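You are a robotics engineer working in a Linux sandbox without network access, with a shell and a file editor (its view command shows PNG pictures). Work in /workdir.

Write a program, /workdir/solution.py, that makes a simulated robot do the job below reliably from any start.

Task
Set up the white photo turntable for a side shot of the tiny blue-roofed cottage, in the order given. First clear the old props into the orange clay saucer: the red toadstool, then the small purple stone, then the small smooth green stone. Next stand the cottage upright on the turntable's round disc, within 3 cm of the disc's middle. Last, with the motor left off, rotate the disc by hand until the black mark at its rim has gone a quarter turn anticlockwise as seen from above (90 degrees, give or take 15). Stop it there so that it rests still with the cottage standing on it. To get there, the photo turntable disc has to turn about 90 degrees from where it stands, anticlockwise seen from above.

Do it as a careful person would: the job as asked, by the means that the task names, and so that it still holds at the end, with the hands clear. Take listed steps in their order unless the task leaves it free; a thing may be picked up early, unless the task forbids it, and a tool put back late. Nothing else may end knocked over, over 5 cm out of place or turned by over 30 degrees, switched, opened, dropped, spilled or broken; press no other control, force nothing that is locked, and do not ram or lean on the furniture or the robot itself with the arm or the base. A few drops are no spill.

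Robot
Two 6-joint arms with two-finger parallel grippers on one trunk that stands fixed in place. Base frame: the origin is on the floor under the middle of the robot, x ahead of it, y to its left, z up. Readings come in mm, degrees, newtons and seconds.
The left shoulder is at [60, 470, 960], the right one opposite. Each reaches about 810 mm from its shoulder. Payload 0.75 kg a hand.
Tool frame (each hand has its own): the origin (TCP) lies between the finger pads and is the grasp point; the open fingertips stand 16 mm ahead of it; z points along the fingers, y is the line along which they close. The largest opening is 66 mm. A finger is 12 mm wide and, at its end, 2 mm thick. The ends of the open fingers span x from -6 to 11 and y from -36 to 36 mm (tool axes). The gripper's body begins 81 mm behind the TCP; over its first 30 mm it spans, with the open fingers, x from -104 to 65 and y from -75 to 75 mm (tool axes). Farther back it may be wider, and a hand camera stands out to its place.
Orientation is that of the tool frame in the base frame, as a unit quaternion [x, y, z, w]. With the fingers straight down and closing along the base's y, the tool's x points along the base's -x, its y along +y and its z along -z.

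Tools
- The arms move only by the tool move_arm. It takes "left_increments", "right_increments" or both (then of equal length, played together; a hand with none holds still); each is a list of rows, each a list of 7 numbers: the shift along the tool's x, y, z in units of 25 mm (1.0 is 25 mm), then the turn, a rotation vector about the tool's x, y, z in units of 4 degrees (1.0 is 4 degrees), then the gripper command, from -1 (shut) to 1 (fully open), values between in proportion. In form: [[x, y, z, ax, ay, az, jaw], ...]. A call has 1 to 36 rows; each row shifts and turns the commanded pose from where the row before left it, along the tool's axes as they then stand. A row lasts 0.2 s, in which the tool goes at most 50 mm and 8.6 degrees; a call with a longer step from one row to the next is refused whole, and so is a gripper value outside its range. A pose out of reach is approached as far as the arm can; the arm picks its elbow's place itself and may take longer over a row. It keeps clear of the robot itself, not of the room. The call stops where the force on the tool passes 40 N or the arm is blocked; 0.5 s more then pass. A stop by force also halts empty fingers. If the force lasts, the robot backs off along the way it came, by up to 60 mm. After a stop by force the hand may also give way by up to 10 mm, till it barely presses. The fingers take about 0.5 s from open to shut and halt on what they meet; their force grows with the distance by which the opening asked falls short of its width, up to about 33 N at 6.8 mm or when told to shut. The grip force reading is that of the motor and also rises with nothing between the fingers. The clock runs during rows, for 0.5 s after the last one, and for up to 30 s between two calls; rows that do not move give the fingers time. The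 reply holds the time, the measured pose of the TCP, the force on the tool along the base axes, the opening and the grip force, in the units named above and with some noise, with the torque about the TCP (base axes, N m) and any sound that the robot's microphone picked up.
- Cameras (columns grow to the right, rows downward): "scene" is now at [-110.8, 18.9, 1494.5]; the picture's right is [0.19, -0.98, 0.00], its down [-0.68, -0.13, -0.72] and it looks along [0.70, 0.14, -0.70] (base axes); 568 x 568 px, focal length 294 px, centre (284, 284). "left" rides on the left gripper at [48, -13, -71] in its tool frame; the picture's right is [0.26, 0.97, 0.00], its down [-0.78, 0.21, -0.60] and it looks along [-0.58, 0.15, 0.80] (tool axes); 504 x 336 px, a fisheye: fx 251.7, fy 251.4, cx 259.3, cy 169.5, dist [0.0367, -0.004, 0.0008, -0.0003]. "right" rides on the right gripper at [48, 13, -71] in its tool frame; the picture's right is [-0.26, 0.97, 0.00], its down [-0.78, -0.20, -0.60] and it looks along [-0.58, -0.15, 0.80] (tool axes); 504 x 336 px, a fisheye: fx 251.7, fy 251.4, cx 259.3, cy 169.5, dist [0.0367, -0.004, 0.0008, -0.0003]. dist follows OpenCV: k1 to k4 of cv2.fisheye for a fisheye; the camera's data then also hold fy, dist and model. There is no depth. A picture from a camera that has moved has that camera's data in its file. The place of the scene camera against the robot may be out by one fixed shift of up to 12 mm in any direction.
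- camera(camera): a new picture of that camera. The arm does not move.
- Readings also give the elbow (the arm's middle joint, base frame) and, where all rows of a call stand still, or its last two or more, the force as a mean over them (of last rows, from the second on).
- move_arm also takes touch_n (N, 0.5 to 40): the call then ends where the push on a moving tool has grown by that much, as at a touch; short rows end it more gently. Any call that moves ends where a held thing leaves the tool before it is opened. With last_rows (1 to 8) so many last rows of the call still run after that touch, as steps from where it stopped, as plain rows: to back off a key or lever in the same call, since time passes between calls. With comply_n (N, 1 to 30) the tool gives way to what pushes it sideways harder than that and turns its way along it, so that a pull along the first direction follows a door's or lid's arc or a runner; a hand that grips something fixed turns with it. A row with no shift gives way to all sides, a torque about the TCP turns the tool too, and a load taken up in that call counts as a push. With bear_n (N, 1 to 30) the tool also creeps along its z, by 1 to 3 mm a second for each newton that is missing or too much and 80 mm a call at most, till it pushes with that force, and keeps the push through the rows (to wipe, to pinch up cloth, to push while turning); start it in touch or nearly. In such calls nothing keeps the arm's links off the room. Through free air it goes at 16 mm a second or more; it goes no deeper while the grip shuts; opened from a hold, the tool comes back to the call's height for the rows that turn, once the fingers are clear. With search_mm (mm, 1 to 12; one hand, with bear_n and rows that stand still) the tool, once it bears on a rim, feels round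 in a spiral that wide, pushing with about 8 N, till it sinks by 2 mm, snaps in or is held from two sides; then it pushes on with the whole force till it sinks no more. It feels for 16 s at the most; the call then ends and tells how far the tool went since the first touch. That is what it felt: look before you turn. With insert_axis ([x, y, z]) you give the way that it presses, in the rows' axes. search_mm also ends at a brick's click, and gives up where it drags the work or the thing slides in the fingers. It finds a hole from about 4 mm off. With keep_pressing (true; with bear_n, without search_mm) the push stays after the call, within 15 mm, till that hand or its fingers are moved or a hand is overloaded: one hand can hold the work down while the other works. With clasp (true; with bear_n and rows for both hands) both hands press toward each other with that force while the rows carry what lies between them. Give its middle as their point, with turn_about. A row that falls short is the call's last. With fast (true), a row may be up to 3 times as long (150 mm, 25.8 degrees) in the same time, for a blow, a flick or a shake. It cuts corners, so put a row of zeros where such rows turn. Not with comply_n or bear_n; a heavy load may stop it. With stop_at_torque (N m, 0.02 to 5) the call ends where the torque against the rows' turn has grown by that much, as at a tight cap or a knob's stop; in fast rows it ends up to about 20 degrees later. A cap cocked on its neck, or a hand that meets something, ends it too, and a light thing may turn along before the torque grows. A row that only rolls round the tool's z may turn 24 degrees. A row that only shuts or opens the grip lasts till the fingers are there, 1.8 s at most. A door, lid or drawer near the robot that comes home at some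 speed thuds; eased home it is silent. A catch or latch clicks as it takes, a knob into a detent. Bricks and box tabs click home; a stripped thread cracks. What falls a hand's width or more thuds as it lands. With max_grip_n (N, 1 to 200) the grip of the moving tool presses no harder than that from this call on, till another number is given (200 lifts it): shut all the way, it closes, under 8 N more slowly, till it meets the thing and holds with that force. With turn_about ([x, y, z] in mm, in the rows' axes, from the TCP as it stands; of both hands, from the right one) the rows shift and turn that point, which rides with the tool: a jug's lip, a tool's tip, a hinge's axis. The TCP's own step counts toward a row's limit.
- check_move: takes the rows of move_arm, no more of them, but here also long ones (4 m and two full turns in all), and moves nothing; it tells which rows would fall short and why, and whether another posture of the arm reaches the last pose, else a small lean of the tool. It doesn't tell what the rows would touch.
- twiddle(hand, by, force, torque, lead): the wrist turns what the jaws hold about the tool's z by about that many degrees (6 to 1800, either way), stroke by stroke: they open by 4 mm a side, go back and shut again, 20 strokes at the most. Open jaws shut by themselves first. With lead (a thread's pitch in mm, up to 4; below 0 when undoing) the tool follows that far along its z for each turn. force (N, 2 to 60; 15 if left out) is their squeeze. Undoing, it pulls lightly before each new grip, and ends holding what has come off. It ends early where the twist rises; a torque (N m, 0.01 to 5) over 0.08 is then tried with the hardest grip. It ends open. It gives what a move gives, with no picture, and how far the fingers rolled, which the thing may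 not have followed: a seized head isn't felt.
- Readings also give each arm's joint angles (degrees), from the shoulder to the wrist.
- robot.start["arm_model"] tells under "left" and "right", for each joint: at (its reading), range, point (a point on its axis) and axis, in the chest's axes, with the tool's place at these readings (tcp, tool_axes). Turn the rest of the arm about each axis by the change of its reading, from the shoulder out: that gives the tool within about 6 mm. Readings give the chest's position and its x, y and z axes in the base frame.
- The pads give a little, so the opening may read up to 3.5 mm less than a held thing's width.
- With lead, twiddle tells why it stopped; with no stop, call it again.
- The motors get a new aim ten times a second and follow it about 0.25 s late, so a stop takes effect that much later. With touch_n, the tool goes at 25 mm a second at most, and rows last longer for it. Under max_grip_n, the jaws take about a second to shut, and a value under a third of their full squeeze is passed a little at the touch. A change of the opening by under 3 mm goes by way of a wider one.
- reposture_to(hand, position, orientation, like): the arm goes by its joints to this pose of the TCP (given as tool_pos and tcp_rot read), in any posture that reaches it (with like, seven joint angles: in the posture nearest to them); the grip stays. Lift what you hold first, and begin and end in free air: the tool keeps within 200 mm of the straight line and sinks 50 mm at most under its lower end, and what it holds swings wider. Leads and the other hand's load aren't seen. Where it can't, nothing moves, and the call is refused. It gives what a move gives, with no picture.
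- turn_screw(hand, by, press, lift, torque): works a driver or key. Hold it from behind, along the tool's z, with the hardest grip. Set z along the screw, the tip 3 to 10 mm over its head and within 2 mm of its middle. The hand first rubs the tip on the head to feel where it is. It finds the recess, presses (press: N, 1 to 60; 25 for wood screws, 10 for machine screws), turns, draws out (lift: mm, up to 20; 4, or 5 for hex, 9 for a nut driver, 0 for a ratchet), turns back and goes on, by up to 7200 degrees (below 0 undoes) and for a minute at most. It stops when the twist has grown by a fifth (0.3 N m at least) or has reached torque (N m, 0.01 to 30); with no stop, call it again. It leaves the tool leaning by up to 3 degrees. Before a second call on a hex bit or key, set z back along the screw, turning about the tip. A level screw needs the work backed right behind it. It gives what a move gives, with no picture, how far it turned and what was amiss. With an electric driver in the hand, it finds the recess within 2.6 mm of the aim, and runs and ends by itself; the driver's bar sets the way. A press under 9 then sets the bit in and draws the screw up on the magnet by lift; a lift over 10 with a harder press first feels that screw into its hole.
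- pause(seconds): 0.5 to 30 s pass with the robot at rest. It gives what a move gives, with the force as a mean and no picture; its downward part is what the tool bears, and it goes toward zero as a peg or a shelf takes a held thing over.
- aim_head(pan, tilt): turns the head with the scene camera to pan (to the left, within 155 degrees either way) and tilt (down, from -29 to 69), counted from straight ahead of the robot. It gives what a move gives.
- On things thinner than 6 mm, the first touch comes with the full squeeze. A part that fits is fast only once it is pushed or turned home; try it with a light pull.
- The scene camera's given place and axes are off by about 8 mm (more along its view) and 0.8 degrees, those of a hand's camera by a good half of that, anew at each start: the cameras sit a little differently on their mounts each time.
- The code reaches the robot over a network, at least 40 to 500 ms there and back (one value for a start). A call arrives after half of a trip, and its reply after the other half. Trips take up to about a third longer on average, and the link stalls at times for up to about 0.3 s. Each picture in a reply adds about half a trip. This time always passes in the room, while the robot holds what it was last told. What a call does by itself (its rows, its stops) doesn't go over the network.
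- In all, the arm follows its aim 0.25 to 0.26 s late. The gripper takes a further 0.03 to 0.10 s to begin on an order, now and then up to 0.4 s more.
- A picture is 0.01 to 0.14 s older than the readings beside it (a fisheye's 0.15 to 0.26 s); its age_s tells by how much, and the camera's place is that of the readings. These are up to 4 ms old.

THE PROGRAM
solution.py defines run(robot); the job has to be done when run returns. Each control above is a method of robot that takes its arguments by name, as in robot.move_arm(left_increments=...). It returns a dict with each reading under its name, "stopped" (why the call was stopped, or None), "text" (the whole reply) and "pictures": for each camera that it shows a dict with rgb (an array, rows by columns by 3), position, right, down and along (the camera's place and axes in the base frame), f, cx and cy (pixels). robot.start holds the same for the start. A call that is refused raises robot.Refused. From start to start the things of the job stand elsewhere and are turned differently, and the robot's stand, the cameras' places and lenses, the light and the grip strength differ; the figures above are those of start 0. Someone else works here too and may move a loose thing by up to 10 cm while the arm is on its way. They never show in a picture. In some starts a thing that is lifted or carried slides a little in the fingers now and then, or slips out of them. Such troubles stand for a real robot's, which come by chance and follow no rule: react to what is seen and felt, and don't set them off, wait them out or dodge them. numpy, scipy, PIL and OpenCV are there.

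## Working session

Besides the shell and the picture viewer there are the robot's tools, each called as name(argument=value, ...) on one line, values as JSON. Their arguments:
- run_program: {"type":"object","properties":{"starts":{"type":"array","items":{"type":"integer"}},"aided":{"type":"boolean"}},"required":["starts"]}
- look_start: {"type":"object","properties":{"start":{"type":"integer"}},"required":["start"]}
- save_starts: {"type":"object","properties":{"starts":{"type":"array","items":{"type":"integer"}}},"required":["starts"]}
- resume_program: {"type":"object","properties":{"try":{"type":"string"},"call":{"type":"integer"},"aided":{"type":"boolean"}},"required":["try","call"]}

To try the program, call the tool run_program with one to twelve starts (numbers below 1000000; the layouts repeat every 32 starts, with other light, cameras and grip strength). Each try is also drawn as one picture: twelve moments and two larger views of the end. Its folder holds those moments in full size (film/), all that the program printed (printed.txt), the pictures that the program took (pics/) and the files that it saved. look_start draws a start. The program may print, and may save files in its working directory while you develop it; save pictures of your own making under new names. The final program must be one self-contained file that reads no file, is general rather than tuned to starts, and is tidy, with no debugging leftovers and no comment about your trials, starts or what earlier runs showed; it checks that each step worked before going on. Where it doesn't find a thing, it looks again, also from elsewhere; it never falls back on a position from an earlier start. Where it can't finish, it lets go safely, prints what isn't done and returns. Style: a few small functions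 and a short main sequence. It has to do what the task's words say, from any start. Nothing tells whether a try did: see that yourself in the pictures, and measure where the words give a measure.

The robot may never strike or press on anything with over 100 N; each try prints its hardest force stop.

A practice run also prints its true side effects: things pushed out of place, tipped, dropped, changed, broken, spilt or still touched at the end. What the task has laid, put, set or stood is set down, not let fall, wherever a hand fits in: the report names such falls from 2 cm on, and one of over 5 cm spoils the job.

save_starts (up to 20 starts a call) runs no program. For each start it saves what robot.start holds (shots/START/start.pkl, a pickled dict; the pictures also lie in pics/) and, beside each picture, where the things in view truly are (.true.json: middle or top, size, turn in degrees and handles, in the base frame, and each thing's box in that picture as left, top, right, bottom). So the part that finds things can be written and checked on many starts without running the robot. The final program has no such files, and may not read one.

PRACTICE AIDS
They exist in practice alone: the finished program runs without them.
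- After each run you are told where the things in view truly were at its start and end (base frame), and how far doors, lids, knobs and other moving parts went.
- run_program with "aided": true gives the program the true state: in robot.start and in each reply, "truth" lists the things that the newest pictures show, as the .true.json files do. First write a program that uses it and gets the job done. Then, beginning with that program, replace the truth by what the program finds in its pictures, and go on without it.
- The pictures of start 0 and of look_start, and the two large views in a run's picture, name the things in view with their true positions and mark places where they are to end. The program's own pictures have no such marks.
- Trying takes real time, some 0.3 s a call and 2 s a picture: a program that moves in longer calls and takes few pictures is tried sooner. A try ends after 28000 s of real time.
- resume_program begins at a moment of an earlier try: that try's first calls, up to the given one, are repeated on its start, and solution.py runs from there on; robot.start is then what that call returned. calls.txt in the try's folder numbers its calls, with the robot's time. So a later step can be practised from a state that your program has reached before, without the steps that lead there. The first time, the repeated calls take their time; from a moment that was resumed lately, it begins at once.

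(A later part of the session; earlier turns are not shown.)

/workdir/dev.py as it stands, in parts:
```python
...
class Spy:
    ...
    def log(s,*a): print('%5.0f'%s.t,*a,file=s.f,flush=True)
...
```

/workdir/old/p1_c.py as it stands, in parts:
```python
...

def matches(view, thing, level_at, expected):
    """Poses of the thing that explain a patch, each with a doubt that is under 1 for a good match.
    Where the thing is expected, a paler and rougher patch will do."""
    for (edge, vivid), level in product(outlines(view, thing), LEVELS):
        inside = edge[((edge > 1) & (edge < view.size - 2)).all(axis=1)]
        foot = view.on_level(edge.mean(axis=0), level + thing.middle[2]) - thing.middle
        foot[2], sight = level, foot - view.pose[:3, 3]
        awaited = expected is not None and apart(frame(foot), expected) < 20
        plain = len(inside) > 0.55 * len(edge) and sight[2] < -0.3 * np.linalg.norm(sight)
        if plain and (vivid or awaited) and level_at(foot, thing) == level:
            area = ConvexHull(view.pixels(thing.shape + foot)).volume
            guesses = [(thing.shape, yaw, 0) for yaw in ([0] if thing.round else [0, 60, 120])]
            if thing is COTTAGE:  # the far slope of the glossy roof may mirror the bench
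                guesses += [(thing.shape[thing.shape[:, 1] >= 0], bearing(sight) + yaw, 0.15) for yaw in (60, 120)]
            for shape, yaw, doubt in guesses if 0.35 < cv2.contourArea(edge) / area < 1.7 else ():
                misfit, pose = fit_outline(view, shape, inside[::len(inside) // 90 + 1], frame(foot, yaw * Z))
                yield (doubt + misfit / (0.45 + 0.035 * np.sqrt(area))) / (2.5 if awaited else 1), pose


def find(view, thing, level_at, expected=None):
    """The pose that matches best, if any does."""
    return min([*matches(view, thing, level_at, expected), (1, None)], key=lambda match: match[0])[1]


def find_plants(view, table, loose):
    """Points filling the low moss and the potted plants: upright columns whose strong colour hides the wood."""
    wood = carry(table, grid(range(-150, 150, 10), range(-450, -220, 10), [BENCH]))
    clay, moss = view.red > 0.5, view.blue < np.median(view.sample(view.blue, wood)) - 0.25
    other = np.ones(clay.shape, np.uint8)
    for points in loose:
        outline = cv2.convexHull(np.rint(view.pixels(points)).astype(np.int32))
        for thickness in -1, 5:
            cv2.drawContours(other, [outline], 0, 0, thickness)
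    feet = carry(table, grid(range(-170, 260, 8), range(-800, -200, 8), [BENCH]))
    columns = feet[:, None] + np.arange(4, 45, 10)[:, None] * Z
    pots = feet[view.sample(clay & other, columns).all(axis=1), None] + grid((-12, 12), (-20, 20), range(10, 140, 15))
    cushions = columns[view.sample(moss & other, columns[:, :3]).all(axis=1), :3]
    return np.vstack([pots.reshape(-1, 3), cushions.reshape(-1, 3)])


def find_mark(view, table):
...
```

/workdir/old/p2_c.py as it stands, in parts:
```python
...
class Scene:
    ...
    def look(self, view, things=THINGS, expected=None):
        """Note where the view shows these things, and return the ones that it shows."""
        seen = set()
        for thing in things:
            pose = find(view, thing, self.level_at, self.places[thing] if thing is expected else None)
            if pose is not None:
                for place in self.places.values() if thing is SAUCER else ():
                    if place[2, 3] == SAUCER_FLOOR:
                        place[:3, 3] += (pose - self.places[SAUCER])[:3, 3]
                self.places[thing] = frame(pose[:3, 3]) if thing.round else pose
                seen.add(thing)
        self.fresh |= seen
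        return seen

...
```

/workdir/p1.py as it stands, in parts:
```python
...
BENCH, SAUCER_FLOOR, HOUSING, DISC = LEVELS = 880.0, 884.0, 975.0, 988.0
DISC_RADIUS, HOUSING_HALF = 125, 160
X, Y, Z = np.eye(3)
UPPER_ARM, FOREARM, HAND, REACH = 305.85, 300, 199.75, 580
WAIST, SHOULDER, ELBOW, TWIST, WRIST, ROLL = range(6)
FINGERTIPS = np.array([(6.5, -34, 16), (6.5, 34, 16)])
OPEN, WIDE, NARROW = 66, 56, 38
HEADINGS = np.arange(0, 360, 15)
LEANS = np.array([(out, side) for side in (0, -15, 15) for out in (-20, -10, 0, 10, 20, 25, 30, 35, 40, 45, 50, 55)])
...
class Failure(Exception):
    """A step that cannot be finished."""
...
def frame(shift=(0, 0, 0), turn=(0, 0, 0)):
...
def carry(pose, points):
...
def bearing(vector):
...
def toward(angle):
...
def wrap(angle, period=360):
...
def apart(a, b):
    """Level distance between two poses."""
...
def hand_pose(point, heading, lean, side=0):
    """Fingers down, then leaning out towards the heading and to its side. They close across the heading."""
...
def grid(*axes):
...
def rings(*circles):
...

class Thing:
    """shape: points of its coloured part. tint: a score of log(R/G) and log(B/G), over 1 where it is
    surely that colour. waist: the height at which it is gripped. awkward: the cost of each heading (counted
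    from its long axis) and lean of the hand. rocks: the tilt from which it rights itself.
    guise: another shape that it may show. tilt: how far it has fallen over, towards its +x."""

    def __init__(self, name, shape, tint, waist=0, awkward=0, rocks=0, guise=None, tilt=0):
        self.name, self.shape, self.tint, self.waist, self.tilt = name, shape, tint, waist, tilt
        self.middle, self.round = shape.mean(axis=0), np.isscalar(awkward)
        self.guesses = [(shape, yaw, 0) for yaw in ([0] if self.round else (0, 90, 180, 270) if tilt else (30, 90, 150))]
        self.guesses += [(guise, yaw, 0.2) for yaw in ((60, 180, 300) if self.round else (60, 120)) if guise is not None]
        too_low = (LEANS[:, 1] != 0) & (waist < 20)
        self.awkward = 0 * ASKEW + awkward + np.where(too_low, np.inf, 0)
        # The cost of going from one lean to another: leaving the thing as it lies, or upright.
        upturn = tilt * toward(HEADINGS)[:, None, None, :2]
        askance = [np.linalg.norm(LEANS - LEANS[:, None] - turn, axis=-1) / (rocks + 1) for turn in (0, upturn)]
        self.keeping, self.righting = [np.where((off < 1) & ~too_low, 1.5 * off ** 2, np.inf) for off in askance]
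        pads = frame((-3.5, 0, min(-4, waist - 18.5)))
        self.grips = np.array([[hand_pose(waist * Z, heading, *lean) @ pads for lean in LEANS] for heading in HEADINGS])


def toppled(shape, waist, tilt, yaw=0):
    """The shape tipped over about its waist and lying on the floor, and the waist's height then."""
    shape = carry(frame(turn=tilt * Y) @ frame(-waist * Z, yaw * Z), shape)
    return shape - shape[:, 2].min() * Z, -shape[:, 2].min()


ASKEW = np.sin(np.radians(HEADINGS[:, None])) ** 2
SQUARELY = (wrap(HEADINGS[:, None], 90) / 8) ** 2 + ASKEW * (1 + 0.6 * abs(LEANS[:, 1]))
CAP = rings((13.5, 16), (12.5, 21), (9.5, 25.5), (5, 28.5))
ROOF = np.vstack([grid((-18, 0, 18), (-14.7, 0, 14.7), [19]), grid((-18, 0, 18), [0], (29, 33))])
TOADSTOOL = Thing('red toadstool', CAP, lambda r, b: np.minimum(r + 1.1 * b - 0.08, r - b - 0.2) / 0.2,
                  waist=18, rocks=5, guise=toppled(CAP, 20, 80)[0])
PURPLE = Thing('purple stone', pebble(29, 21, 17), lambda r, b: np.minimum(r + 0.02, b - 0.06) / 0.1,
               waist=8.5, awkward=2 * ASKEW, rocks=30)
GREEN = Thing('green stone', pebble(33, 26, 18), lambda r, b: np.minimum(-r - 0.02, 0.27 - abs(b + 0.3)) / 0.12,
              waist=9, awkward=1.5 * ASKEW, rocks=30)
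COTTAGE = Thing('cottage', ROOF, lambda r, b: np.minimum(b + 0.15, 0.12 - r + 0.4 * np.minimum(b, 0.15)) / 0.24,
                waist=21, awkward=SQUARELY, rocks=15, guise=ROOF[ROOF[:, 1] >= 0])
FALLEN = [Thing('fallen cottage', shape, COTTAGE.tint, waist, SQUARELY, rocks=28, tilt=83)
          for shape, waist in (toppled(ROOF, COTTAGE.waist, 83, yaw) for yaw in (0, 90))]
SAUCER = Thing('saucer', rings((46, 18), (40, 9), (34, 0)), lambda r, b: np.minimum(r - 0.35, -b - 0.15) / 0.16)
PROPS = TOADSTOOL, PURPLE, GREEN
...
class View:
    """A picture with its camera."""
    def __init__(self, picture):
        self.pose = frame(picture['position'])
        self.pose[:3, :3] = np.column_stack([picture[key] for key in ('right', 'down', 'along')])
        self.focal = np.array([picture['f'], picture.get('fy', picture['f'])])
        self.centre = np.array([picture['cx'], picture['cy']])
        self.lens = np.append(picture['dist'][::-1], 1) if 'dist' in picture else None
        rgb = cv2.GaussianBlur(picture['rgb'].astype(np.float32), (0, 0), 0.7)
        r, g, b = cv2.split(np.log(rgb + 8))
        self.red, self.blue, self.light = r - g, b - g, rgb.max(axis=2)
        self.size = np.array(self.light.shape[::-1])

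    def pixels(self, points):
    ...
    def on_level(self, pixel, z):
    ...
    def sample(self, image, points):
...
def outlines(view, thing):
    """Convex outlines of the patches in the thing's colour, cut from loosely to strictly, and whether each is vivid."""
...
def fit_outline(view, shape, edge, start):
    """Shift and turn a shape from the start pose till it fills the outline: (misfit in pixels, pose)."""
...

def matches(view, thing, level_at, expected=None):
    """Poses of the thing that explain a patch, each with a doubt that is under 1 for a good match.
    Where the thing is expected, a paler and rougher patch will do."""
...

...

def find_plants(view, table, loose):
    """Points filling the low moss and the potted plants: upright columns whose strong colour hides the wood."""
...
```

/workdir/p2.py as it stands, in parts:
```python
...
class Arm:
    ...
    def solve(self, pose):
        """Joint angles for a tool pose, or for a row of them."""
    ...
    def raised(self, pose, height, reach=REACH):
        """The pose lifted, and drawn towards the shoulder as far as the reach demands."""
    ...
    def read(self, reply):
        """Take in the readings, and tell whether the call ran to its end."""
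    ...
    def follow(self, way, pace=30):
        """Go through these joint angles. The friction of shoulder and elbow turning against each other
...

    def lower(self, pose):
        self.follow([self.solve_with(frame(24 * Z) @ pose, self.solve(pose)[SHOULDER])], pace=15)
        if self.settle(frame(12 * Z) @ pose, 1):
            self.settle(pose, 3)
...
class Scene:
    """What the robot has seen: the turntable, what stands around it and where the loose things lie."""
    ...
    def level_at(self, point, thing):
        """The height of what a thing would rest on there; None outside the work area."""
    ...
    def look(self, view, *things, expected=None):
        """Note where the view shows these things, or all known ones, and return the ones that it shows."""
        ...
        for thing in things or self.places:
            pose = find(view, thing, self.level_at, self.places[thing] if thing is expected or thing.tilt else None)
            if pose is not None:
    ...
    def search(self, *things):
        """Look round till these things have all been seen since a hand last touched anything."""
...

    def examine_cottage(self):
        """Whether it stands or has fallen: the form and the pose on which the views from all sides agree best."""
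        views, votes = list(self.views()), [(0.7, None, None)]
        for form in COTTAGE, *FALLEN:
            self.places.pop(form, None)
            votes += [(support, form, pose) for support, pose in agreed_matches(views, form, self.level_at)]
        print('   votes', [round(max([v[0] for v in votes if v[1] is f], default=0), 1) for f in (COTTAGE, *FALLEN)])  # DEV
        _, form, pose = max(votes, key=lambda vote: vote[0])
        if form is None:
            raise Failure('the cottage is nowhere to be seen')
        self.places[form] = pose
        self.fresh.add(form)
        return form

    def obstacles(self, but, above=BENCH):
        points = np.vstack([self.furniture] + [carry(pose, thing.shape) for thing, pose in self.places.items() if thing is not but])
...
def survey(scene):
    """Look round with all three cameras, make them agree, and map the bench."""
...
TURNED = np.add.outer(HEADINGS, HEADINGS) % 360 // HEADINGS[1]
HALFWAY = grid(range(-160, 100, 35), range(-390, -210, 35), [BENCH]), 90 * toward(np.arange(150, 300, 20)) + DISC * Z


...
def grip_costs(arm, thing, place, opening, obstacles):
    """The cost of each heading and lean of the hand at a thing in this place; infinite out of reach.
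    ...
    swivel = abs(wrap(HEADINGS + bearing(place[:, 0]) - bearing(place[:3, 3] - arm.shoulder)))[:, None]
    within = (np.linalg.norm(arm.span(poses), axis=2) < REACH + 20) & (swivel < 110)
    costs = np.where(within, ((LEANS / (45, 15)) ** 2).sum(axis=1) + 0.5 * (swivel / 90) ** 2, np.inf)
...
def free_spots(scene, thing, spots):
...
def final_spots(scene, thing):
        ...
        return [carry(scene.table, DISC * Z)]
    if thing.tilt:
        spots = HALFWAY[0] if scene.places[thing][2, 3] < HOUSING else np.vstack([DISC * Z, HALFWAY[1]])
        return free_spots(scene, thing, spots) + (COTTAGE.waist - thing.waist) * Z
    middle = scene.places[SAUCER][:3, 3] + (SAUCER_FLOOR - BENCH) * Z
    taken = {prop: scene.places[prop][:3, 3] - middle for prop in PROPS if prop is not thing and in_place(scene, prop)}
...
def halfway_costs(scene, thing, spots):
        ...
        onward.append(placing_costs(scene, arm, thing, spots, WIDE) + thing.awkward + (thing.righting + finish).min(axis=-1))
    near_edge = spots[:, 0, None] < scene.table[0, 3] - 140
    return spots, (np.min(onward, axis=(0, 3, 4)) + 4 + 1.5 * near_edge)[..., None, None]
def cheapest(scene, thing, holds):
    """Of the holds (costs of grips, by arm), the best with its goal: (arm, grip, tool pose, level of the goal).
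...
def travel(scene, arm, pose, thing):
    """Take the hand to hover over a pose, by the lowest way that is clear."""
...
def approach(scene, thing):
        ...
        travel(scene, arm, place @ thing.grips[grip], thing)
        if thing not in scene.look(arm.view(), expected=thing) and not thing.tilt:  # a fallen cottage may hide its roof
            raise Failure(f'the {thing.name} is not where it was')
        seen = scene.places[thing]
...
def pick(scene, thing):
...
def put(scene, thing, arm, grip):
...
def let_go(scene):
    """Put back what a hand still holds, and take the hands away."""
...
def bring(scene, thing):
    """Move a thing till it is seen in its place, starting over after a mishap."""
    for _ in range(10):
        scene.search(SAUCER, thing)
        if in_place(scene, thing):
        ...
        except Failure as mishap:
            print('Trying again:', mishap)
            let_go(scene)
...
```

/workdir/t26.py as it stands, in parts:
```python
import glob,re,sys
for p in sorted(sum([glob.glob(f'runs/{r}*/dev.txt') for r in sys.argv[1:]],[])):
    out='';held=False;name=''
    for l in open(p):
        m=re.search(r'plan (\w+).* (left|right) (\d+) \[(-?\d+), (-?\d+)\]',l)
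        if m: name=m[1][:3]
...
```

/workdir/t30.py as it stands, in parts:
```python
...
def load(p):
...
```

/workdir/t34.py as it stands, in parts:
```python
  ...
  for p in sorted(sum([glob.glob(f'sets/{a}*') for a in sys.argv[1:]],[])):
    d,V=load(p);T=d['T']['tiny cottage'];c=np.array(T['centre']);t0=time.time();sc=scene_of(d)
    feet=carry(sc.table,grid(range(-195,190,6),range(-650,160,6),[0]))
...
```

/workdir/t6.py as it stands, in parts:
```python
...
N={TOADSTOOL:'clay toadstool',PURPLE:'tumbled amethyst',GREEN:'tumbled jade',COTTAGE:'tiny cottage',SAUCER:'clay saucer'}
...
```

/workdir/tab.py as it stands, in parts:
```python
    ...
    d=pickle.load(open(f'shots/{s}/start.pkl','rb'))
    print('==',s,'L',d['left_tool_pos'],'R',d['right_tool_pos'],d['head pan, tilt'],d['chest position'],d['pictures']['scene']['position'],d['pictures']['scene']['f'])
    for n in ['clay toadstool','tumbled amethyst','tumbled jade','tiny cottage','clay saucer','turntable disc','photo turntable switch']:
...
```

```bash
cd /workdir && python - <<'E'
s=open('p1.py').read()
def sub(a,b,new):
    global s
    i=s.index(a);j=s.index(b,i);s=s[:i]+new+s[j:]
sub('class Thing:','ASKEW = np','''class Thing:
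    """shape: points of its coloured part. tint: a score of log(R/G) and log(B/G), over 1 where it is surely that colour.
    waist: the height at which it is gripped. awkward: the cost of each heading (from its long axis) and lean of the hand.
    rocks: the tilt from which it rights itself. sways: how far the hand may lean sideways.
    guise: another shape that it may show. tilt: how far it has to be tipped back, having fallen towards its +x."""

    def __init__(self, name, shape, tint, waist=0, awkward=0, rocks=0, sways=0, guise=None, tilt=0):
        self.name, self.shape, self.tint, self.waist, self.tilt = name, shape, tint, waist, tilt
        self.middle, self.round = shape.mean(axis=0), np.isscalar(awkward)
        self.guesses = [(shape, yaw, 0) for yaw in ([0] if self.round else (30, 90, 150)) if not tilt]
        self.guesses += [(guise, yaw, 0.2) for yaw in ((60, 180, 300) if self.round else (60, 120)) if guise is not None]
        self.awkward = 0 * ASKEW + awkward + np.where(abs(LEANS[:, 1]) > sways, np.inf, 0)
        # The cost of going from one lean to another: leaving the thing as it lies, or tipped back.
        upturn = tilt * toward(HEADINGS)[:, None, None, :2]
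        askance = [np.linalg.norm((LEANS - LEANS[:, None] - turn) * (1, 2), axis=-1) / (rocks + 1) for turn in (0, upturn)]
        self.keeping, self.righting = [np.where(off < 1, 1.5 * off ** 2, np.inf) for off in askance]
        pads = frame((-3.5, 0, min(-4, waist - 18.5)))
        self.grips = np.array([[hand_pose((waist + abs(side) / 3) * Z, heading, lean, side) @ pads for lean, side in LEANS]
                               for heading in HEADINGS])


def toppled(shape, waist, tilt, yaw=0):
    """The shape tipped over about its waist and lying on the floor, and the waist's height then."""
    shape = carry(frame(turn=tilt * Y) @ frame(-waist * Z, yaw * Z), shape)
    return shape - shape[:, 2].min() * Z, -shape[:, 2].min()


def cottage_skin():
    """Points all over the cottage's walls and roof."""
    cells = grid(range(-18, 19), range(-15, 16), range(35))
    x, y, z = abs(cells).T
    depth = np.where(z < EAVES, [16 - x, 12 - y, z], [18 - x, 34 - y - z, z - EAVES]).min(axis=0)
    return cells[np.isin(depth, (0, 1))]


''')
s=s.replace("ROOF = np.vstack([grid((-18, 0, 18), (-14.7, 0, 14.7), [19]), grid((-18, 0, 18), [0], (29, 33))])","ROOF = np.vstack([grid((-18, 0, 18), (-14.7, 0, 14.7), [EAVES]), grid((-18, 0, 18), [0], (29, 33))])\nSKIN = cottage_skin()")
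s=s.replace("DISC_RADIUS, HOUSING_HALF = 125, 160","DISC_RADIUS, HOUSING_HALF, EAVES = 125, 160, 19")
s=s.replace("OPEN, WIDE, NARROW = 66, 56, 38","OPEN, WIDE = 66, 56").replace("TWIST, WRIST, ROLL = range(6)","TWIST, WRIST = range(5)")
s=s.replace("HAND, REACH = 305.85, 300, 199.75, 580","HAND, REACH, STRETCH = 305.85, 300, 199.75, 580, 600")
sub("                waist=21, awkward=SQUARELY","SAUCER = Thing",'''                waist=16, awkward=SQUARELY, rocks=15, sways=15, guise=ROOF[ROOF[:, 1] >= 0])
FALLEN = [Thing('fallen cottage', shape, COTTAGE.tint, waist, SQUARELY, rocks=28, tilt=back)
          for tilt, yaw, back in ((84, 0, 84), (82, 90, 82), (135, 90, 58))
          for shape, waist in [toppled(SKIN, COTTAGE.waist, tilt, yaw)]]
''')
sub("def matches(","def find_plants",'''def matches(view, thing, level_at, expected):
    """Poses of the thing that explain a patch, each with a doubt that is under 1 for a good match.
    Where the thing is expected, a paler and rougher patch will do."""
    for (edge, vivid), level in product(outlines(view, thing), LEVELS):
        inside = edge[((edge > 1) & (edge < view.size - 2)).all(axis=1)]
        foot = view.on_level(edge.mean(axis=0), level + thing.middle[2])
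        foot[2], sight = level, foot - view.pose[:3, 3]
        awaited = expected is not None and apart(frame(foot), expected) < 20
        plain = len(inside) > 0.55 * len(edge) and sight[2] < -0.27 * np.linalg.norm(sight)
        if plain and (vivid or awaited) and level_at(foot, thing) == level:
            for shape, yaw, doubt in thing.guesses:
                guess, area = frame(foot, (bearing(sight) + yaw) * Z), cv2.contourArea(edge)
                if 0.4 < area / ConvexHull(view.pixels(carry(guess, shape))).volume < 1.8:
                    misfit, pose = fit_outline(view, shape, inside[::len(inside) // 90 + 1], guess)
                    yield (doubt + misfit / (0.45 + 0.04 * np.sqrt(area))) / (2.5 if awaited else 1), pose


def find(view, thing, level_at, expected=None):
    """The pose that matches best, if any does."""
    return min([*matches(view, thing, level_at, expected), (1, None)], key=lambda match: match[0])[1]


def cottage_spots(views, feet):
    """The feet over which the views agree best on a small patch of the roof's blue, and of the walls' cream."""
    scores = 0
    for view in views:
        tints = np.dstack([COTTAGE.tint(view.red, view.blue) * (view.light > 20),
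                           (0.2 - abs(view.red - 0.05)) / 0.12 * (view.light > 70)]).clip(0, 1.5)
        inner, outer = [view.sample(tints, feet[:, None] + rings(circle)[::2]) for circle in ((6, 20), (32, 10))]
        scores += np.maximum(inner.mean(axis=1) - np.percentile(outer, 75, axis=1), 0)
    return feet[scores.argmax(axis=0)]


def roof_and_walls(colours):
    """How much each of these log colours stands out from the others like the cottage's roof, and like its walls."""
    r, g, b = (colours - np.median(colours, axis=0)).T
    roof = np.clip(np.minimum((b - r) / 0.5, -r / 0.3), 0, 1)
    walls = np.minimum(np.hypot(np.minimum(r - g, 0), b - g) / 0.35, 0.7) * (r - g < 0.2)
    return np.column_stack([roof, walls * (1 - roof)])


def fit_cottage(views, form, foot, cell=1.5):
    """The pose near the foot in which a drawing of this form is most like all the views: (likeness, form, pose)."""
    turns = [frame(turn=yaw * Z) for yaw in range(0, 360, 10)]
    shifts, total = grid(range(-10, 11), range(-10, 11), [0]), 0
    for view in views:
        axes = Rotation.align_vectors(foot + 15 * Z - view.pose[:3, 3], Z)[0].as_matrix()
        points = foot + 15 * Z + cell * grid(range(-35, 36), range(-35, 36), [0]) @ axes.T
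        cutout, likeness = roof_and_walls(view.sample(view.colours, points)).reshape(71, 71, 2), []
        for turn in turns:
            x, y, depth = (carry(turn, form.shape - 15 * Z) @ axes / cell + 20.5).astype(np.int8).T
            drawing, order = np.zeros((41, 41, 2), np.float32), np.argsort(-depth, kind='stable')
            drawing[x[order], y[order]] = np.where(SKIN[order, 2:] < EAVES, (0, 0.5), (1, 0))
            likeness.append(cv2.matchTemplate(cutout, drawing, cv2.TM_CCOEFF_NORMED).clip(0) ** 4)
        x, y, _ = np.rint(shifts @ axes + 15).astype(int).T
        total += (maximum_filter(likeness, (1, 5, 5)) + 0.2 * np.array(likeness))[:, x, y]
    turn, shift = np.unravel_index(total.argmax(), total.shape)
    return total.max(), form, frame(foot + cell * shifts[shift]) @ turns[turn]


''')
s=s.replace("""        r, g, b = cv2.split(np.log(rgb + 8))
""","""        self.colours = np.log(rgb + 8)
        r, g, b = cv2.split(self.colours)
""")
open('p1.py','w').write(s)
s=open('p2.py').read()
sub("    def examine_cottage","    def obstacles",'''    def examine_cottage(self):
        """Whether it stands or has fallen: the form and the pose on which the views from all sides agree best."""
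        views, floor = list(self.views()), carry(self.table, grid(range(-195, 190, 6), range(-650, 160, 6), [0]))
        feet = np.array([foot + level * Z for foot in floor if (level := self.level_at(foot, COTTAGE))])
        fits = [fit_cottage(views, form, foot) for foot in cottage_spots(views, feet) for form in (COTTAGE, *FALLEN)]
        print('   votes', np.round([fit[0] for fit in fits], 2))  # DEV
        likeness, form, pose = max(fits, key=lambda fit: fit[0] * (0.75 if fit[1].tilt else 1))
        if likeness < 0.5:
            raise Failure('the cottage is nowhere to be seen')
        self.places = {thing: self.places[thing] for thing in (SAUCER, *PROPS)} | {form: pose}
        self.fresh.add(form)
        return form

''')
s=s.replace("self.places[thing] if thing is expected or thing.tilt else None","self.places[thing] if thing is expected else None")
s=s.replace("""        if thing not in scene.look(arm.view(), expected=thing) and not thing.tilt:  # a fallen cottage may hide its roof
""","""        if thing.tilt:
            scene.places[thing] = fit_cottage([arm.view()], thing, place[:3, 3])[-1]
        elif thing not in scene.look(arm.view(), expected=thing):
""")
s=s.replace("< REACH + 20)","< STRETCH)")
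s=s.replace("""    def lower(self, pose):
""","""    def lower(self, pose):
        pose = self.raised(pose, 0, STRETCH)
""")
open('p2.py','w').write(s)
E
cat > t35.py <<'E'
import re,glob,pickle,sys
from p2 import *
np.set_printoptions(precision=1,suppress=True)
for p in sorted(sum([glob.glob(f'runs/{r}*/dev.txt') for r in sys.argv[1:]],[])):
    L=pickle.load(open(p.replace('dev.txt','log.pkl'),'rb'));name=n=None;out=p.split('/')[1]
    for l in open(p):
        if m:=re.search(r'plan (\w+)',l): name=m[1];n=None
        if m:=re.search(r'look (\d+) .*(cot|fal)\[([^\]]*)\]',l): n=int(m[1]);at=np.array(m[3].split(),float)
        if 'grip 0' in l and name in('cottage','fallen') and n:
            pic,pose,T=L['views'][n];v=View(pic);v.pose=pose;T=T['tiny cottage']
            form={0:COTTAGE,84:FALLEN[0],81:FALLEN[1],135:FALLEN[2]}[T['tilt']]
            s,_,q=fit_cottage([v],form,np.r_[T['centre'][:2],at[2]])
            out+=' | t%d %.2f %s %d'%(T['tilt'],s,(q[:3,3]-at)[:2],wrap(bearing(q[:,0])-T['yaw'],90 if T['tilt'] else 180))
    print(out)
E
python t35.py 013 014 016
```

```text
013_start100 | t0 0.00 [-1.5 -0.5] 0
013_start108 | t0 0.00 [-11.5   0. ] 44
013_start109 | t0 0.00 [ 1. -2.] -1
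013_start114 | t0 0.00 [ 2.  -1.5] 41 | t0 0.00 [1.  3.5] -40
013_start119 | t0 0.00 [-13.5  -5.5] 8 | t0 0.00 [0.  5.5] 10
013_start127 | t0 0.00 [-0.5  1. ] 3 | t0 0.00 [-4.5 -0.5] 30
014_start129 | t0 0.00 [-0.5  0.5] -1
014_start130 | t0 0.00 [-3. -4.] 43 | t0 0.00 [0.  0.5] -1
014_start131
014_start134 | t0 0.00 [1.5 0. ] 0
014_start140 | t0 0.00 [-1.5 -7. ] 4 | t0 0.00 [ 0.5 -1. ] 4 | t0 0.00 [-1.   2.5] 3
014_start141 | t0 0.00 [ 0. -5.] -11
014_start155 | t0 0.00 [-5. -2.] 44
014_start159 | t0 0.00 [1.5 5. ] 15 | t0 0.00 [-3.  2.] -11
016_start193 | t0 0.00 [ 0.5 -0.5] -1 | t0 0.00 [-13.  11.] -25 | t81 0.55 [-2.  4.] -5 | t0 0.00 [-1.  2.] -45
016_start195 | t0 0.00 [-0.5  0.5] -3
016_start204 | t0 0.00 [-2.5  2. ] 4
016_start215
016_start219 | t0 0.00 [-3.5  2.5] -36
016_start223 | t0 0.00 [0.5 0.5] 5 | t0 0.00 [-4.  -3.5] -10 | t0 0.00 [-9.5 12. ] 4 | t0 0.00 [ 1.5 -3. ] 36 | t0 0.00 [-2.5 -4. ] -9 | t0 0.00 [-1.  -1.5] 0 | t0 0.00 [-8.5 10.5] -20 | t84 0.34 [ 1. -5.] -1 | t0 0.00 [-11.  -10.5] -75
```

```bash
cd /workdir && python - <<'E'
s=open('p1.py').read()
s=s.replace("    turns = [frame(turn=yaw * Z) for yaw in range(0, 360, 10)]\n","    skin, turns = form.shape if form.tilt else SKIN, [frame(turn=yaw * Z) for yaw in range(0, 360, 10)]\n").replace("carry(turn, form.shape - 15 * Z)","carry(turn, skin - 15 * Z)")
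open('p1.py','w').write(s)
E
python t35.py 013 014 016 | sed -E 's/  +/ /g'
cat > t36.py <<'E'
import sys,glob,time,pickle,types
from p2 import *
import p2
from t6 import N
np.set_printoptions(precision=1,suppress=True,linewidth=200)
for p in sorted(sum([glob.glob(f'sets/{a}*') for a in sys.argv[1:]],[])):
    d=pickle.load(open(p,'rb'));V=[]
    for pic,pose in d['views']: v=View(pic);v.pose=pose;V.append(v)
    sc=Scene(types.SimpleNamespace(start=d['start']));sc.table=d['table'];sc.furniture=d['furniture']
    for t,n in N.items(): e=d['T'][n];sc.places[t]=frame((*e['centre'][:2],e['foot_top_z'][0]),0*Z if t.round else e['yaw']*Z)
    T=d['T']['tiny cottage'];sc.views=lambda:V;L=[];p2.print=lambda *a:L.append(a);t=time.time()
    try:
        f=sc.examine_cottage();q=sc.places[f];o='%d %s %d'%(f.tilt,(q[:3,3]-T['centre'])[:2].round(),bearing(q[:,0]))
        if f.tilt: ob=sc.obstacles(f,q[2,3]);cheapest(sc,f,{a:grip_costs(a,f,q,WIDE,ob)+f.awkward for a in sc.arms})
    except Failure as e: o=str(e)
    print(p[5:-4],T['tilt'],T['yaw'],'->',o,*sum([list(l[1:]) for l in L],[]),round(time.time()-t))
E
python t36.py 015_*_02 016_193_04 016_219_02 016_223_119 013_114
```

```text
013_start100 | t0 0.60 [-1.5 -0.5] 0
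013_start108 | t0 0.35 [-2.5 0. ] 4
013_start109 | t0 0.73 [-2. -0.5] -1
013_start114 | t0 0.83 [0.5 0. ] 1 | t0 0.52 [1. 0.5] 0
013_start119 | t0 0.52 [-1.5 -1. ] -2 | t0 0.58 [0. 2.5] 0
013_start127 | t0 0.63 [-0.5 1. ] 3 | t0 0.33 [-3. 1.] 0
014_start129 | t0 0.29 [-0.5 0.5] -1
014_start130 | t0 0.74 [-1.5 -1. ] 3 | t0 0.74 [0. 0.5] -1
014_start131
014_start134 | t0 0.73 [-1.5 1.5] 0
014_start140 | t0 0.58 [-1.5 -1. ] 4 | t0 0.50 [-1. -2.5] 4 | t0 0.03 [11. -5.] -7
014_start141 | t0 0.61 [-3. 1.] -1
014_start155 | t0 0.77 [-2. -0.5] 4
014_start159 | t0 0.43 [-3. -1.] -5 | t0 0.81 [-1.5 -1. ] -1
016_start193 | t0 0.61 [ 0.5 -0.5] -1 | t0 0.83 [-4. 0.5] 5 | t81 0.55 [-2. 4.] -5 | t0 0.65 [-1. -1.] -5
016_start195 | t0 0.71 [-0.5 0.5] -3
016_start204 | t0 0.01 [11. -4.] 4
016_start215
016_start219 | t0 0.74 [-3.5 -0.5] 4
016_start223 | t0 0.80 [-2.5 0.5] -5 | t0 0.35 [-1. 2.5] 0 | t0 0.51 [-2. 3.] 4 | t0 0.64 [0. 0.] -4 | t0 0.40 [-2.5 2. ] 1 | t0 0.88 [-1. 0.] 0 | t0 0.32 [-1. 3.] 0 | t84 0.34 [ 1. -5.] -1 | t0 0.12 [-0.5 0. ] 5
013_114_003 0 99.0 -> 0 [-5. -5.] 100 [6.4 2.7 5.7 1.5 6.6 2.7 5.7 1.6] 6
015_160_022 84 4.0 -> 84 [4. 2.] -90 [0.2 0.5 0.6 0.1 0.2 0.7 0.7 0.1] fallen cottage 2.8 right 180 [40, 0] 20 [ 336. -166.  878.] 54 69 11
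015_162_021 42 124.0 -> the cottage is nowhere to be seen [0.  0.  0.  0.  0.  0.2 0.2 0.2] 5
015_166_022 21 1.0 -> 0 [-2.  3.] 10 [1.4 0.9 0.9 0.2 0.  0.1 0.1 0. ] 6
015_169_021 84 -1.0 -> 82 [ 0. -1.] -90 [0.2 0.4 0.6 0.2 0.2 0.6 0.8 0.3] fallen cottage 3.0 right 180 [35, 0] 20 [ 333. -134.  882.] 74 61 10
016_193_048 81 -145.0 -> 82 [-2.  0.] -50 [0.5 1.2 1.6 0.2 0.5 0.2 0.4 0.1] fallen cottage 2.1 left 0 [-20, 0] 50 [411. 313. 990.] 68 113 10
016_219_028 135 -59.0 -> 58 [ 1. -1.] -149 [0.  0.5 0.5 3.1 0.  0.5 0.5 3.2] fallen cottage 1.6 right 180 [25, 0] 20 [ 387. -126.  883.] 70 52 9
016_223_119 84 121.0 -> 84 [-4. -4.] 100 [0.5 2.2 1.8 0.5 0.  0.1 0.2 0.1] fallen cottage 3.5 left 180 [55, 0] 20 [508. 214. 986.] 52 48 7
```

```bash
cd /workdir && python - <<'E'
s=open('p2.py').read()
s=s.replace("""            scene.places[thing] = fit_cottage([arm.view()], thing, place[:3, 3])[-1]
""","""            likeness, _, pose = fit_cottage([arm.view()], thing, place[:3, 3])
            scene.places[thing] = pose if likeness > 0.1 else place
            print('   hover', round(likeness, 2), (pose - place)[:2, 3], round(bearing(pose[:, 0])))  # DEV
""")
s=s.replace("""        spots = HALFWAY[0] if scene.places[thing][2, 3] < HOUSING else np.vstack([DISC * Z, HALFWAY[1]])
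        return free_spots(scene, thing, spots) +""","""        spots = HALFWAY[0] if scene.places[thing][2, 3] < HOUSING else np.vstack([DISC * Z, HALFWAY[1] * (0.6, 0.6, 1)])
        return free_spots(scene, thing, spots[spots[:, 0] > NEAR_EDGE]) +""")
s=s.replace("scene.table[0, 3] - 140","scene.table[0, 3] + NEAR_EDGE").replace("90 * toward(np.arange(150, 300, 20)) + DISC * Z\n","95 * toward(np.arange(150, 300, 20)) + DISC * Z\nNEAR_EDGE = -140\n")
s=s.replace("for _ in range(10):\n        scene.search(SAUCER","for _ in range(12):\n        scene.search(SAUCER")
open('p2.py','w').write(s)
s=open('dev.py').read()
open('dev.py','w').write(s)
E
cat > solution.py <<'E'
import sys; sys.path.insert(0,'/workdir')
import dev
from p2 import *
def main(robot):
    rng=np.random.default_rng(int(abs(robot.start['left_tool_pos'][0])*10))
    scene=Scene(robot);survey(scene);thing=COTTAGE;drops=0
    for _ in range(8):
        try:
            if thing is COTTAGE:
                drops+=1
                if drops>3: break
                arm,grip=pick(scene,thing)
                spots=free_spots(scene,thing,grid(range(-90,0,15),range(-340,-240,15),[BENCH]))
                spot=spots[scene.obstacles(thing).query(spots+15*Z)[0].argmax()]
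                h=bearing(spot-arm.shoulder);z=rng.uniform(60,85)
                pose=arm.raised(hand_pose(spot+z*Z,h,LEANS[grip[1]][0]-rng.uniform(25,40),rng.choice([-1,1])*rng.uniform(25,50)),0)
                travel(scene,arm,pose,thing);arm.follow([arm.solve(pose)]);robot.log('DROP',thing.name,arm.pose[:3,3])
                arm.grip(WIDE);let_go(scene)
            else: put(scene,thing,*pick(scene,thing))
        except Failure as e: robot.log('Trying again',e);let_go(scene)
        thing=scene.examine_cottage()
def run(robot): dev.run(robot,main)
E
cp solution.py droptest.py
```

```text
(no output)
```

run_program(starts=[226,229,234,249], aided=true)

```text
start 226: the program ran to its end; ended at 760 s after 420 calls; force stops 0; side effects: none; picture: runs/017_start226/film.png
truly, at the start (base frame, mm): clay toadstool middle [545.0, 248.0, 1002.0], turned 47.0 degrees; clay saucer middle [397.0, -112.0, 889.0], turned -168.0 degrees; tumbled amethyst middle [569.0, 177.0, 997.0], turned -30.0 degrees; tumbled jade middle [524.0, -245.0, 889.0], turned -38.0 degrees; tiny cottage middle [510.0, -126.0, 898.0], turned -133.0 degrees; turntable disc top [540.0, 220.0, 988.0], turned -90.0 degrees; photo turntable disc middle [540.0, 220.0, 982.0], turned to -0.0 degrees (shut 0.0, open 360.0); twine reel crank middle [490.0, 680.0, 1045.0], turned to -0.0 degrees (shut 0.0, open 360.0); clip jar lid middle [479.0, -357.0, 1052.0], turned to -0.0 degrees (shut 0.0, open 220.0); fern leaf middle [420.0, 800.0, 881.0], turned -180.0 degrees; clip jar middle [480.0, -357.0, 962.0], turned -90.0 degrees; photo turntable switch middle [377.0, 320.0, 932.0], turned to 0.0 degrees (shut 0.0, open 90.0); flower press crank middle [511.0, 1000.0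, 1108.0], turned to 0.0 degrees (shut 0.0, open 720.0); fern leaf middle [560.0, 800.0, 881.0], turned 180.0 degrees
truly, at the end (base frame, mm): clay toadstool middle [545.0, 248.0, 1002.0], turned 47.0 degrees; clay saucer middle [396.0, -105.0, 889.0], turned -169.0 degrees; tumbled amethyst middle [569.0, 177.0, 997.0], turned -30.0 degrees; tumbled jade middle [524.0, -245.0, 889.0], turned -38.0 degrees; tiny cottage middle [544.0, -164.0, 898.0], turned -103.0 degrees; turntable disc top [540.0, 220.0, 988.0], turned -90.0 degrees; photo turntable disc middle [540.0, 220.0, 982.0], turned to -0.0 degrees (shut 0.0, open 360.0); clip jar clip middle [424.0, -357.0, 1047.0], turned to 0.0 degrees (shut 0.0, open 150.0); clip jar lid middle [479.0, -357.0, 1052.0], turned to -0.0 degrees (shut 0.0, open 220.0); clip jar middle [480.0, -357.0, 962.0], turned -90.0 degrees; twine reel crank middle [490.0, 680.0, 1045.0], turned to -0.0 degrees (shut 0.0, open 360.0); clip jar clip middle [424.0, -517.0, 1047.0], turned to 0.0 degrees (shut 0.0, open 150.0); clip jar lid middle [479.0, -517.0, 1052.0], turned to -0.0 degrees (shut 0.0, open 220.0); moss cushion middle [610.0, -250.0, 893.0]; moss cushion middle [609.0, -350.0, 893.0]; clip jar middle [480.0, -517.0, 962.0], turned -90.0 degrees
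truly, parts that move: photo turntable disc turns from 0 (shut) to 360 (open) degrees: -0 at the start, -0 to -0 on the way, -0 at the end; twine reel crank turns from 0 (shut) to 360 (open) degrees: -0 at the start, -0 to -0 on the way, -0 at the end; clip jar lid turns from 0 (shut) to 220 (open) degrees: -0 at the start, -0 to -0 on the way, -0 at the end; photo turntable switch turns from 0 (shut) to 90 (open) degrees: 0 at the start, 0 to 0 on the way, 0 at the end; flower press crank turns from 0 (shut) to 720 (open) degrees: 0 at the start, 0 to 0 on the way, 0 at the end; small spray bottle trigger turns from 0 (shut) to 20 (open) degrees: -0 at the start, -0 to -0 on the way, -0 at the end; clip jar clip turns from 0 (shut) to 150 (open) degrees: 0 at the start, 0 to 0 on the way, 0 at the end; clip jar lid turns from 0 (shut) to 220 (open) degrees: -0 at the start, -0 to -0 on the way, -0 at the end

start 229: the program ran to its end; ended at 835 s after 539 calls; force stops 0; side effects: cottage tipped; cottage was dropped, not set down; tiny cottage was let fall 6 cm into its place; picture: runs/017_start229/film.png
truly, at the start (base frame, mm): clay toadstool middle [386.0, 193.0, 1002.0], turned -21.0 degrees; clay saucer middle [322.0, -21.0, 889.0], turned 18.0 degrees; tumbled amethyst middle [383.0, 241.0, 997.0], turned 80.0 degrees; tumbled jade middle [443.0, -261.0, 889.0], turned -155.0 degrees; tiny cottage middle [449.0, -170.0, 898.0], turned -119.0 degrees; turntable disc top [440.0, 220.0, 988.0], turned -90.0 degrees; photo turntable disc middle [440.0, 220.0, 982.0], turned to 0.0 degrees (shut 0.0, open 360.0); clip jar clip middle [324.0, -507.0, 1047.0], turned to 0.0 degrees (shut 0.0, open 150.0); clip jar lid middle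 [379.0, -507.0, 1052.0], turned to -0.0 degrees (shut 0.0, open 220.0); clip jar clip middle [324.0, -347.0, 1047.0], turned to 0.0 degrees (shut 0.0, open 150.0); clip jar lid middle [379.0, -347.0, 1052.0], turned to -0.0 degrees (shut 0.0, open 220.0); clip jar middle [380.0, -507.0, 962.0], turned -90.0 degrees; small spray bottle trigger middle [489.0, -567.0, 1060.0], turned to -0.0 degrees (shut 0.0, open 20.0); clip jar middle [380.0, -347.0, 962.0], turned -90.0 degrees; photo turntable switch middle [277.0, 320.0, 932.0], turned to 0.0 degrees (shut 0.0, open 90.0); small spray bottle middle [520.0, -567.0, 992.0], turned 0.0 degrees
truly, at the end (base frame, mm): clay toadstool middle [386.0, 193.0, 1002.0], turned -21.0 degrees; clay saucer middle [322.0, -21.0, 889.0], turned 19.0 degrees; tumbled amethyst middle [383.0, 241.0, 997.0], turned 80.0 degrees; tumbled jade middle [443.0, -261.0, 889.0], turned -155.0 degrees; tiny cottage middle [316.0, -23.0, 896.0], turned -39.0 degrees; turntable disc top [440.0, 220.0, 988.0], turned -90.0 degrees; photo turntable disc middle [440.0, 220.0, 982.0], turned to 0.0 degrees (shut 0.0, open 360.0); clip jar clip middle [324.0, -347.0, 1047.0], turned to 0.0 degrees (shut 0.0, open 150.0); clip jar lid middle [379.0, -347.0, 1052.0], turned to -0.0 degrees (shut 0.0, open 220.0); twine reel crank middle [390.0, 680.0, 1045.0], turned to -0.0 degrees (shut 0.0, open 360.0); clip jar middle [380.0, -347.0, 962.0], turned -90.0 degrees; clip jar clip middle [324.0, -507.0, 1047.0], turned to 0.0 degrees (shut 0.0, open 150.0); clip jar lid middle [379.0, -507.0, 1052.0], turned to -0.0 degrees (shut 0.0, open 220.0); moss cushion middle [510.0, -250.0, 893.0]; moss cushion middle [509.0, -350.0, 893.0]; clip jar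 middle [380.0, -507.0, 962.0], turned -90.0 degrees
truly, parts that move: photo turntable disc turns from 0 (shut) to 360 (open) degrees: 0 at the start, 0 to 0 on the way, 0 at the end; clip jar clip turns from 0 (shut) to 150 (open) degrees: 0 at the start, 0 to 0 on the way, 0 at the end; clip jar lid turns from 0 (shut) to 220 (open) degrees: -0 at the start, -0 to -0 on the way, -0 at the end; clip jar clip turns from 0 (shut) to 150 (open) degrees: 0 at the start, 0 to 0 on the way, 0 at the end; clip jar lid turns from 0 (shut) to 220 (open) degrees: -0 at the start, -0 to -0 on the way, -0 at the end; small spray bottle trigger turns from 0 (shut) to 20 (open) degrees: -0 at the start, -0 to -0 on the way, -0 at the end; photo turntable switch turns from 0 (shut) to 90 (open) degrees: 0 at the start, 0 to 0 on the way, 0 at the end; twine reel crank turns from 0 (shut) to 360 (open) degrees: -0 at the start, -0 to -0 on the way, -0 at the end

start 234: the program crashed; ended at 301 s after 213 calls; force stops 3, the hardest at 51 N; side effects: cottage tipped; cottage on the floor; cottage was dropped, not set down; picture: runs/017_start234/film.png
truly, at the start (base frame, mm): clay toadstool middle [388.0, 197.0, 1002.0], turned -8.0 degrees; clay saucer middle [295.0, -156.0, 889.0], turned 178.0 degrees; tumbled amethyst middle [410.0, 291.0, 997.0], turned -63.0 degrees; tumbled jade middle [449.0, -160.0, 889.0], turned 72.0 degrees; tiny cottage middle [314.0, -5.0, 898.0], turned -163.0 degrees; turntable disc top [440.0, 220.0, 988.0], turned -90.0 degrees; photo turntable disc middle [440.0, 220.0, 982.0], turned to 0.0 degrees (shut 0.0, open 360.0); clip jar clip middle [324.0, -464.0, 1047.0], turned to 0.0 degrees (shut 0.0,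 open 150.0); clip jar lid middle [379.0, -464.0, 1052.0], turned to -0.0 degrees (shut 0.0, open 220.0); clip jar clip middle [324.0, -304.0, 1047.0], turned to 0.0 degrees (shut 0.0, open 150.0); clip jar lid middle [379.0, -304.0, 1052.0], turned to -0.0 degrees (shut 0.0, open 220.0); small spray bottle trigger middle [489.0, -524.0, 1060.0], turned to -0.0 degrees (shut 0.0, open 20.0); clip jar middle [380.0, -464.0, 962.0], turned -90.0 degrees; clip jar middle [380.0, -304.0, 962.0], turned -90.0 degrees; small spray bottle middle [520.0, -524.0, 992.0], turned 0.0 degrees; photo turntable switch middle [277.0, 320.0, 932.0], turned to 0.0 degrees (shut 0.0, open 90.0)
truly, at the end (base frame, mm): clay toadstool middle [388.0, 197.0, 1002.0], turned -8.0 degrees; clay saucer middle [295.0, -156.0, 889.0], turned 178.0 degrees; tumbled amethyst middle [410.0, 291.0, 997.0], turned -63.0 degrees; tumbled jade middle [449.0, -160.0, 889.0], turned 72.0 degrees; tiny cottage middle [223.0, 382.0, 15.0], turned -163.0 degrees; turntable disc top [440.0, 220.0, 988.0], turned -90.0 degrees; photo turntable disc middle [440.0, 220.0, 982.0], turned to 0.0 degrees (shut 0.0, open 360.0); clip jar clip middle [324.0, -304.0, 1047.0], turned to 0.0 degrees (shut 0.0, open 150.0); clip jar lid middle [379.0, -304.0, 1052.0], turned to -0.0 degrees (shut 0.0, open 220.0); clip jar middle [380.0, -304.0, 962.0], turned -90.0 degrees; twine reel crank middle [390.0, 680.0, 1045.0], turned to -0.0 degrees (shut 0.0, open 360.0); clip jar clip middle [324.0, -464.0, 1047.0], turned to 0.0 degrees (shut 0.0, open 150.0); clip jar lid middle [379.0, -464.0, 1052.0], turned to -0.0 degrees (shut 0.0, open 220.0); clip jar middle [380.0, -464.0, 962.0], turned -90.0 degrees;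 moss cushion middle [510.0, -250.0, 893.0]; small spray bottle trigger middle [489.0, -524.0, 1060.0], turned to -0.0 degrees (shut 0.0, open 20.0)
truly, parts that move: photo turntable disc turns from 0 (shut) to 360 (open) degrees: 0 at the start, 0 to 0 on the way, 0 at the end; clip jar clip turns from 0 (shut) to 150 (open) degrees: 0 at the start, 0 to 0 on the way, 0 at the end; clip jar lid turns from 0 (shut) to 220 (open) degrees: -0 at the start, -0 to -0 on the way, -0 at the end; clip jar clip turns from 0 (shut) to 150 (open) degrees: 0 at the start, 0 to 0 on the way, 0 at the end; clip jar lid turns from 0 (shut) to 220 (open) degrees: -0 at the start, -0 to -0 on the way, -0 at the end; small spray bottle trigger turns from 0 (shut) to 20 (open) degrees: -0 at the start, -0 to -0 on the way, -0 at the end; photo turntable switch turns from 0 (shut) to 90 (open) degrees: 0 at the start, 0 to 0 on the way, 0 at the end; twine reel crank turns from 0 (shut) to 360 (open) degrees: -0 at the start, -0 to -0 on the way, -0 at the end
Traceback (most recent call last):
  File "solution.py", line 22, in run
    def run(robot): dev.run(robot,main)
                    ~~~~~~~^^^^^^^^^^^^
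  File "/workdir/dev.py", line 55, in run
    try: (main or p2.run)(R)
         ~~~~~~~~~~~~~~~~^^^
  File "solution.py", line 21, in main
    thing=scene.examine_cottage()
  File "/workdir/p2.py", line 261, in examine_cottage
    raise Failure('the cottage is nowhere to be seen')
p1.Failure: the cottage is nowhere to be seen

start 249: the program ran to its end; ended at 288 s after 195 calls; force stops 2, the hardest at 56 N; side effects: cottage tipped; cottage is still touched; cottage was dropped, not set down; tiny cottage was let fall 15 cm into its place; picture: runs/017_start249/film.png
truly, at the start (base frame, mm): clay toadstool middle [371.0, 151.0, 1002.0], turned 154.0 degrees; clay saucer middle [324.0, -138.0, 889.0], turned -36.0 degrees; tumbled amethyst middle [467.0, 143.0, 997.0], turned -2.0 degrees; tumbled jade middle [464.0, -163.0, 889.0], turned 79.0 degrees; tiny cottage middle [334.0, 1.0, 898.0], turned 103.0 degrees; turntable disc top [440.0, 220.0, 988.0], turned -90.0 degrees; photo turntable disc middle [440.0, 220.0, 982.0], turned to -0.0 degrees (shut 0.0, open 360.0); clip jar clip middle [324.0, -349.0, 1047.0], turned to 0.0 degrees (shut 0.0, open 150.0); clip jar lid middle [379.0, -349.0, 1052.0], turned to -0.0 degrees (shut 0.0, open 220.0); photo turntable switch middle [277.0, 320.0, 932.0], turned to 0.0 degrees (shut 0.0, open 90.0); clip jar middle [380.0, -349.0, 962.0], turned -90.0 degrees; moss cushion middle [510.0, -250.0, 893.0]; clip jar clip middle [324.0, -509.0, 1047.0], turned to 0.0 degrees (shut 0.0, open 150.0); moss cushion middle [509.0, -350.0, 893.0]; clip jar lid middle [379.0, -509.0, 1052.0], turned to -0.0 degrees (shut 0.0, open 220.0); pilea middle [650.0, -103.0, 944.0], turned -89.0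 degrees
truly, at the end (base frame, mm): clay toadstool middle [371.0, 151.0, 1002.0], turned 154.0 degrees; clay saucer middle [324.0, -138.0, 889.0], turned -36.0 degrees; tumbled amethyst middle [467.0, 143.0, 997.0], turned -2.0 degrees; tumbled jade middle [464.0, -163.0, 889.0], turned 79.0 degrees; tiny cottage middle [138.0, 90.0, 848.0], turned 133.0 degrees; turntable disc top [440.0, 220.0, 988.0], turned -90.0 degrees; photo turntable disc middle [440.0, 220.0, 982.0], turned to -0.0 degrees (shut 0.0, open 360.0); clip jar clip middle [324.0, -349.0, 1047.0], turned to 0.0 degrees (shut 0.0, open 150.0); clip jar lid middle [379.0, -349.0, 1052.0], turned to -0.0 degrees (shut 0.0, open 220.0); twine reel crank middle [390.0, 680.0, 1045.0], turned to -0.0 degrees (shut 0.0, open 360.0); clip jar middle [380.0, -349.0, 962.0], turned -90.0 degrees; clip jar clip middle [324.0, -509.0, 1047.0], turned to 0.0 degrees (shut 0.0, open 150.0); clip jar lid middle [379.0, -509.0, 1052.0], turned to -0.0 degrees (shut 0.0, open 220.0); moss cushion middle [510.0, -250.0, 893.0]; moss cushion middle [509.0, -350.0, 893.0]; clip jar middle [380.0, -509.0, 962.0], turned -90.0 degrees
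truly, parts that move: photo turntable disc turns from 0 (shut) to 360 (open) degrees: -0 at the start, -0 to -0 on the way, -0 at the end; clip jar clip turns from 0 (shut) to 150 (open) degrees: 0 at the start, 0 to 0 on the way, 0 at the end; clip jar lid turns from 0 (shut) to 220 (open) degrees: -0 at the start, -0 to -0 on the way, -0 at the end; photo turntable switch turns from 0 (shut) to 90 (open) degrees: 0 at the start, 0 to 0 on the way, 0 at the end; clip jar clip turns from 0 (shut) to 150 (open) degrees: 0 at the start, 0 to 0 on the way, 0 at the end; clip jar lid turns from 0 (shut) to 220 (open) degrees: -0 at the start, -0 to -0 on the way, -0 at the end; twine reel crank turns from 0 (shut) to 360 (open) degrees: -0 at the start, -0 to -0 on the way, -0 at the end; clip jar lid turns from 0 (shut) to 220 (open) degrees: -0 at the start, -0 to -0 on the way, -0 at the end
```

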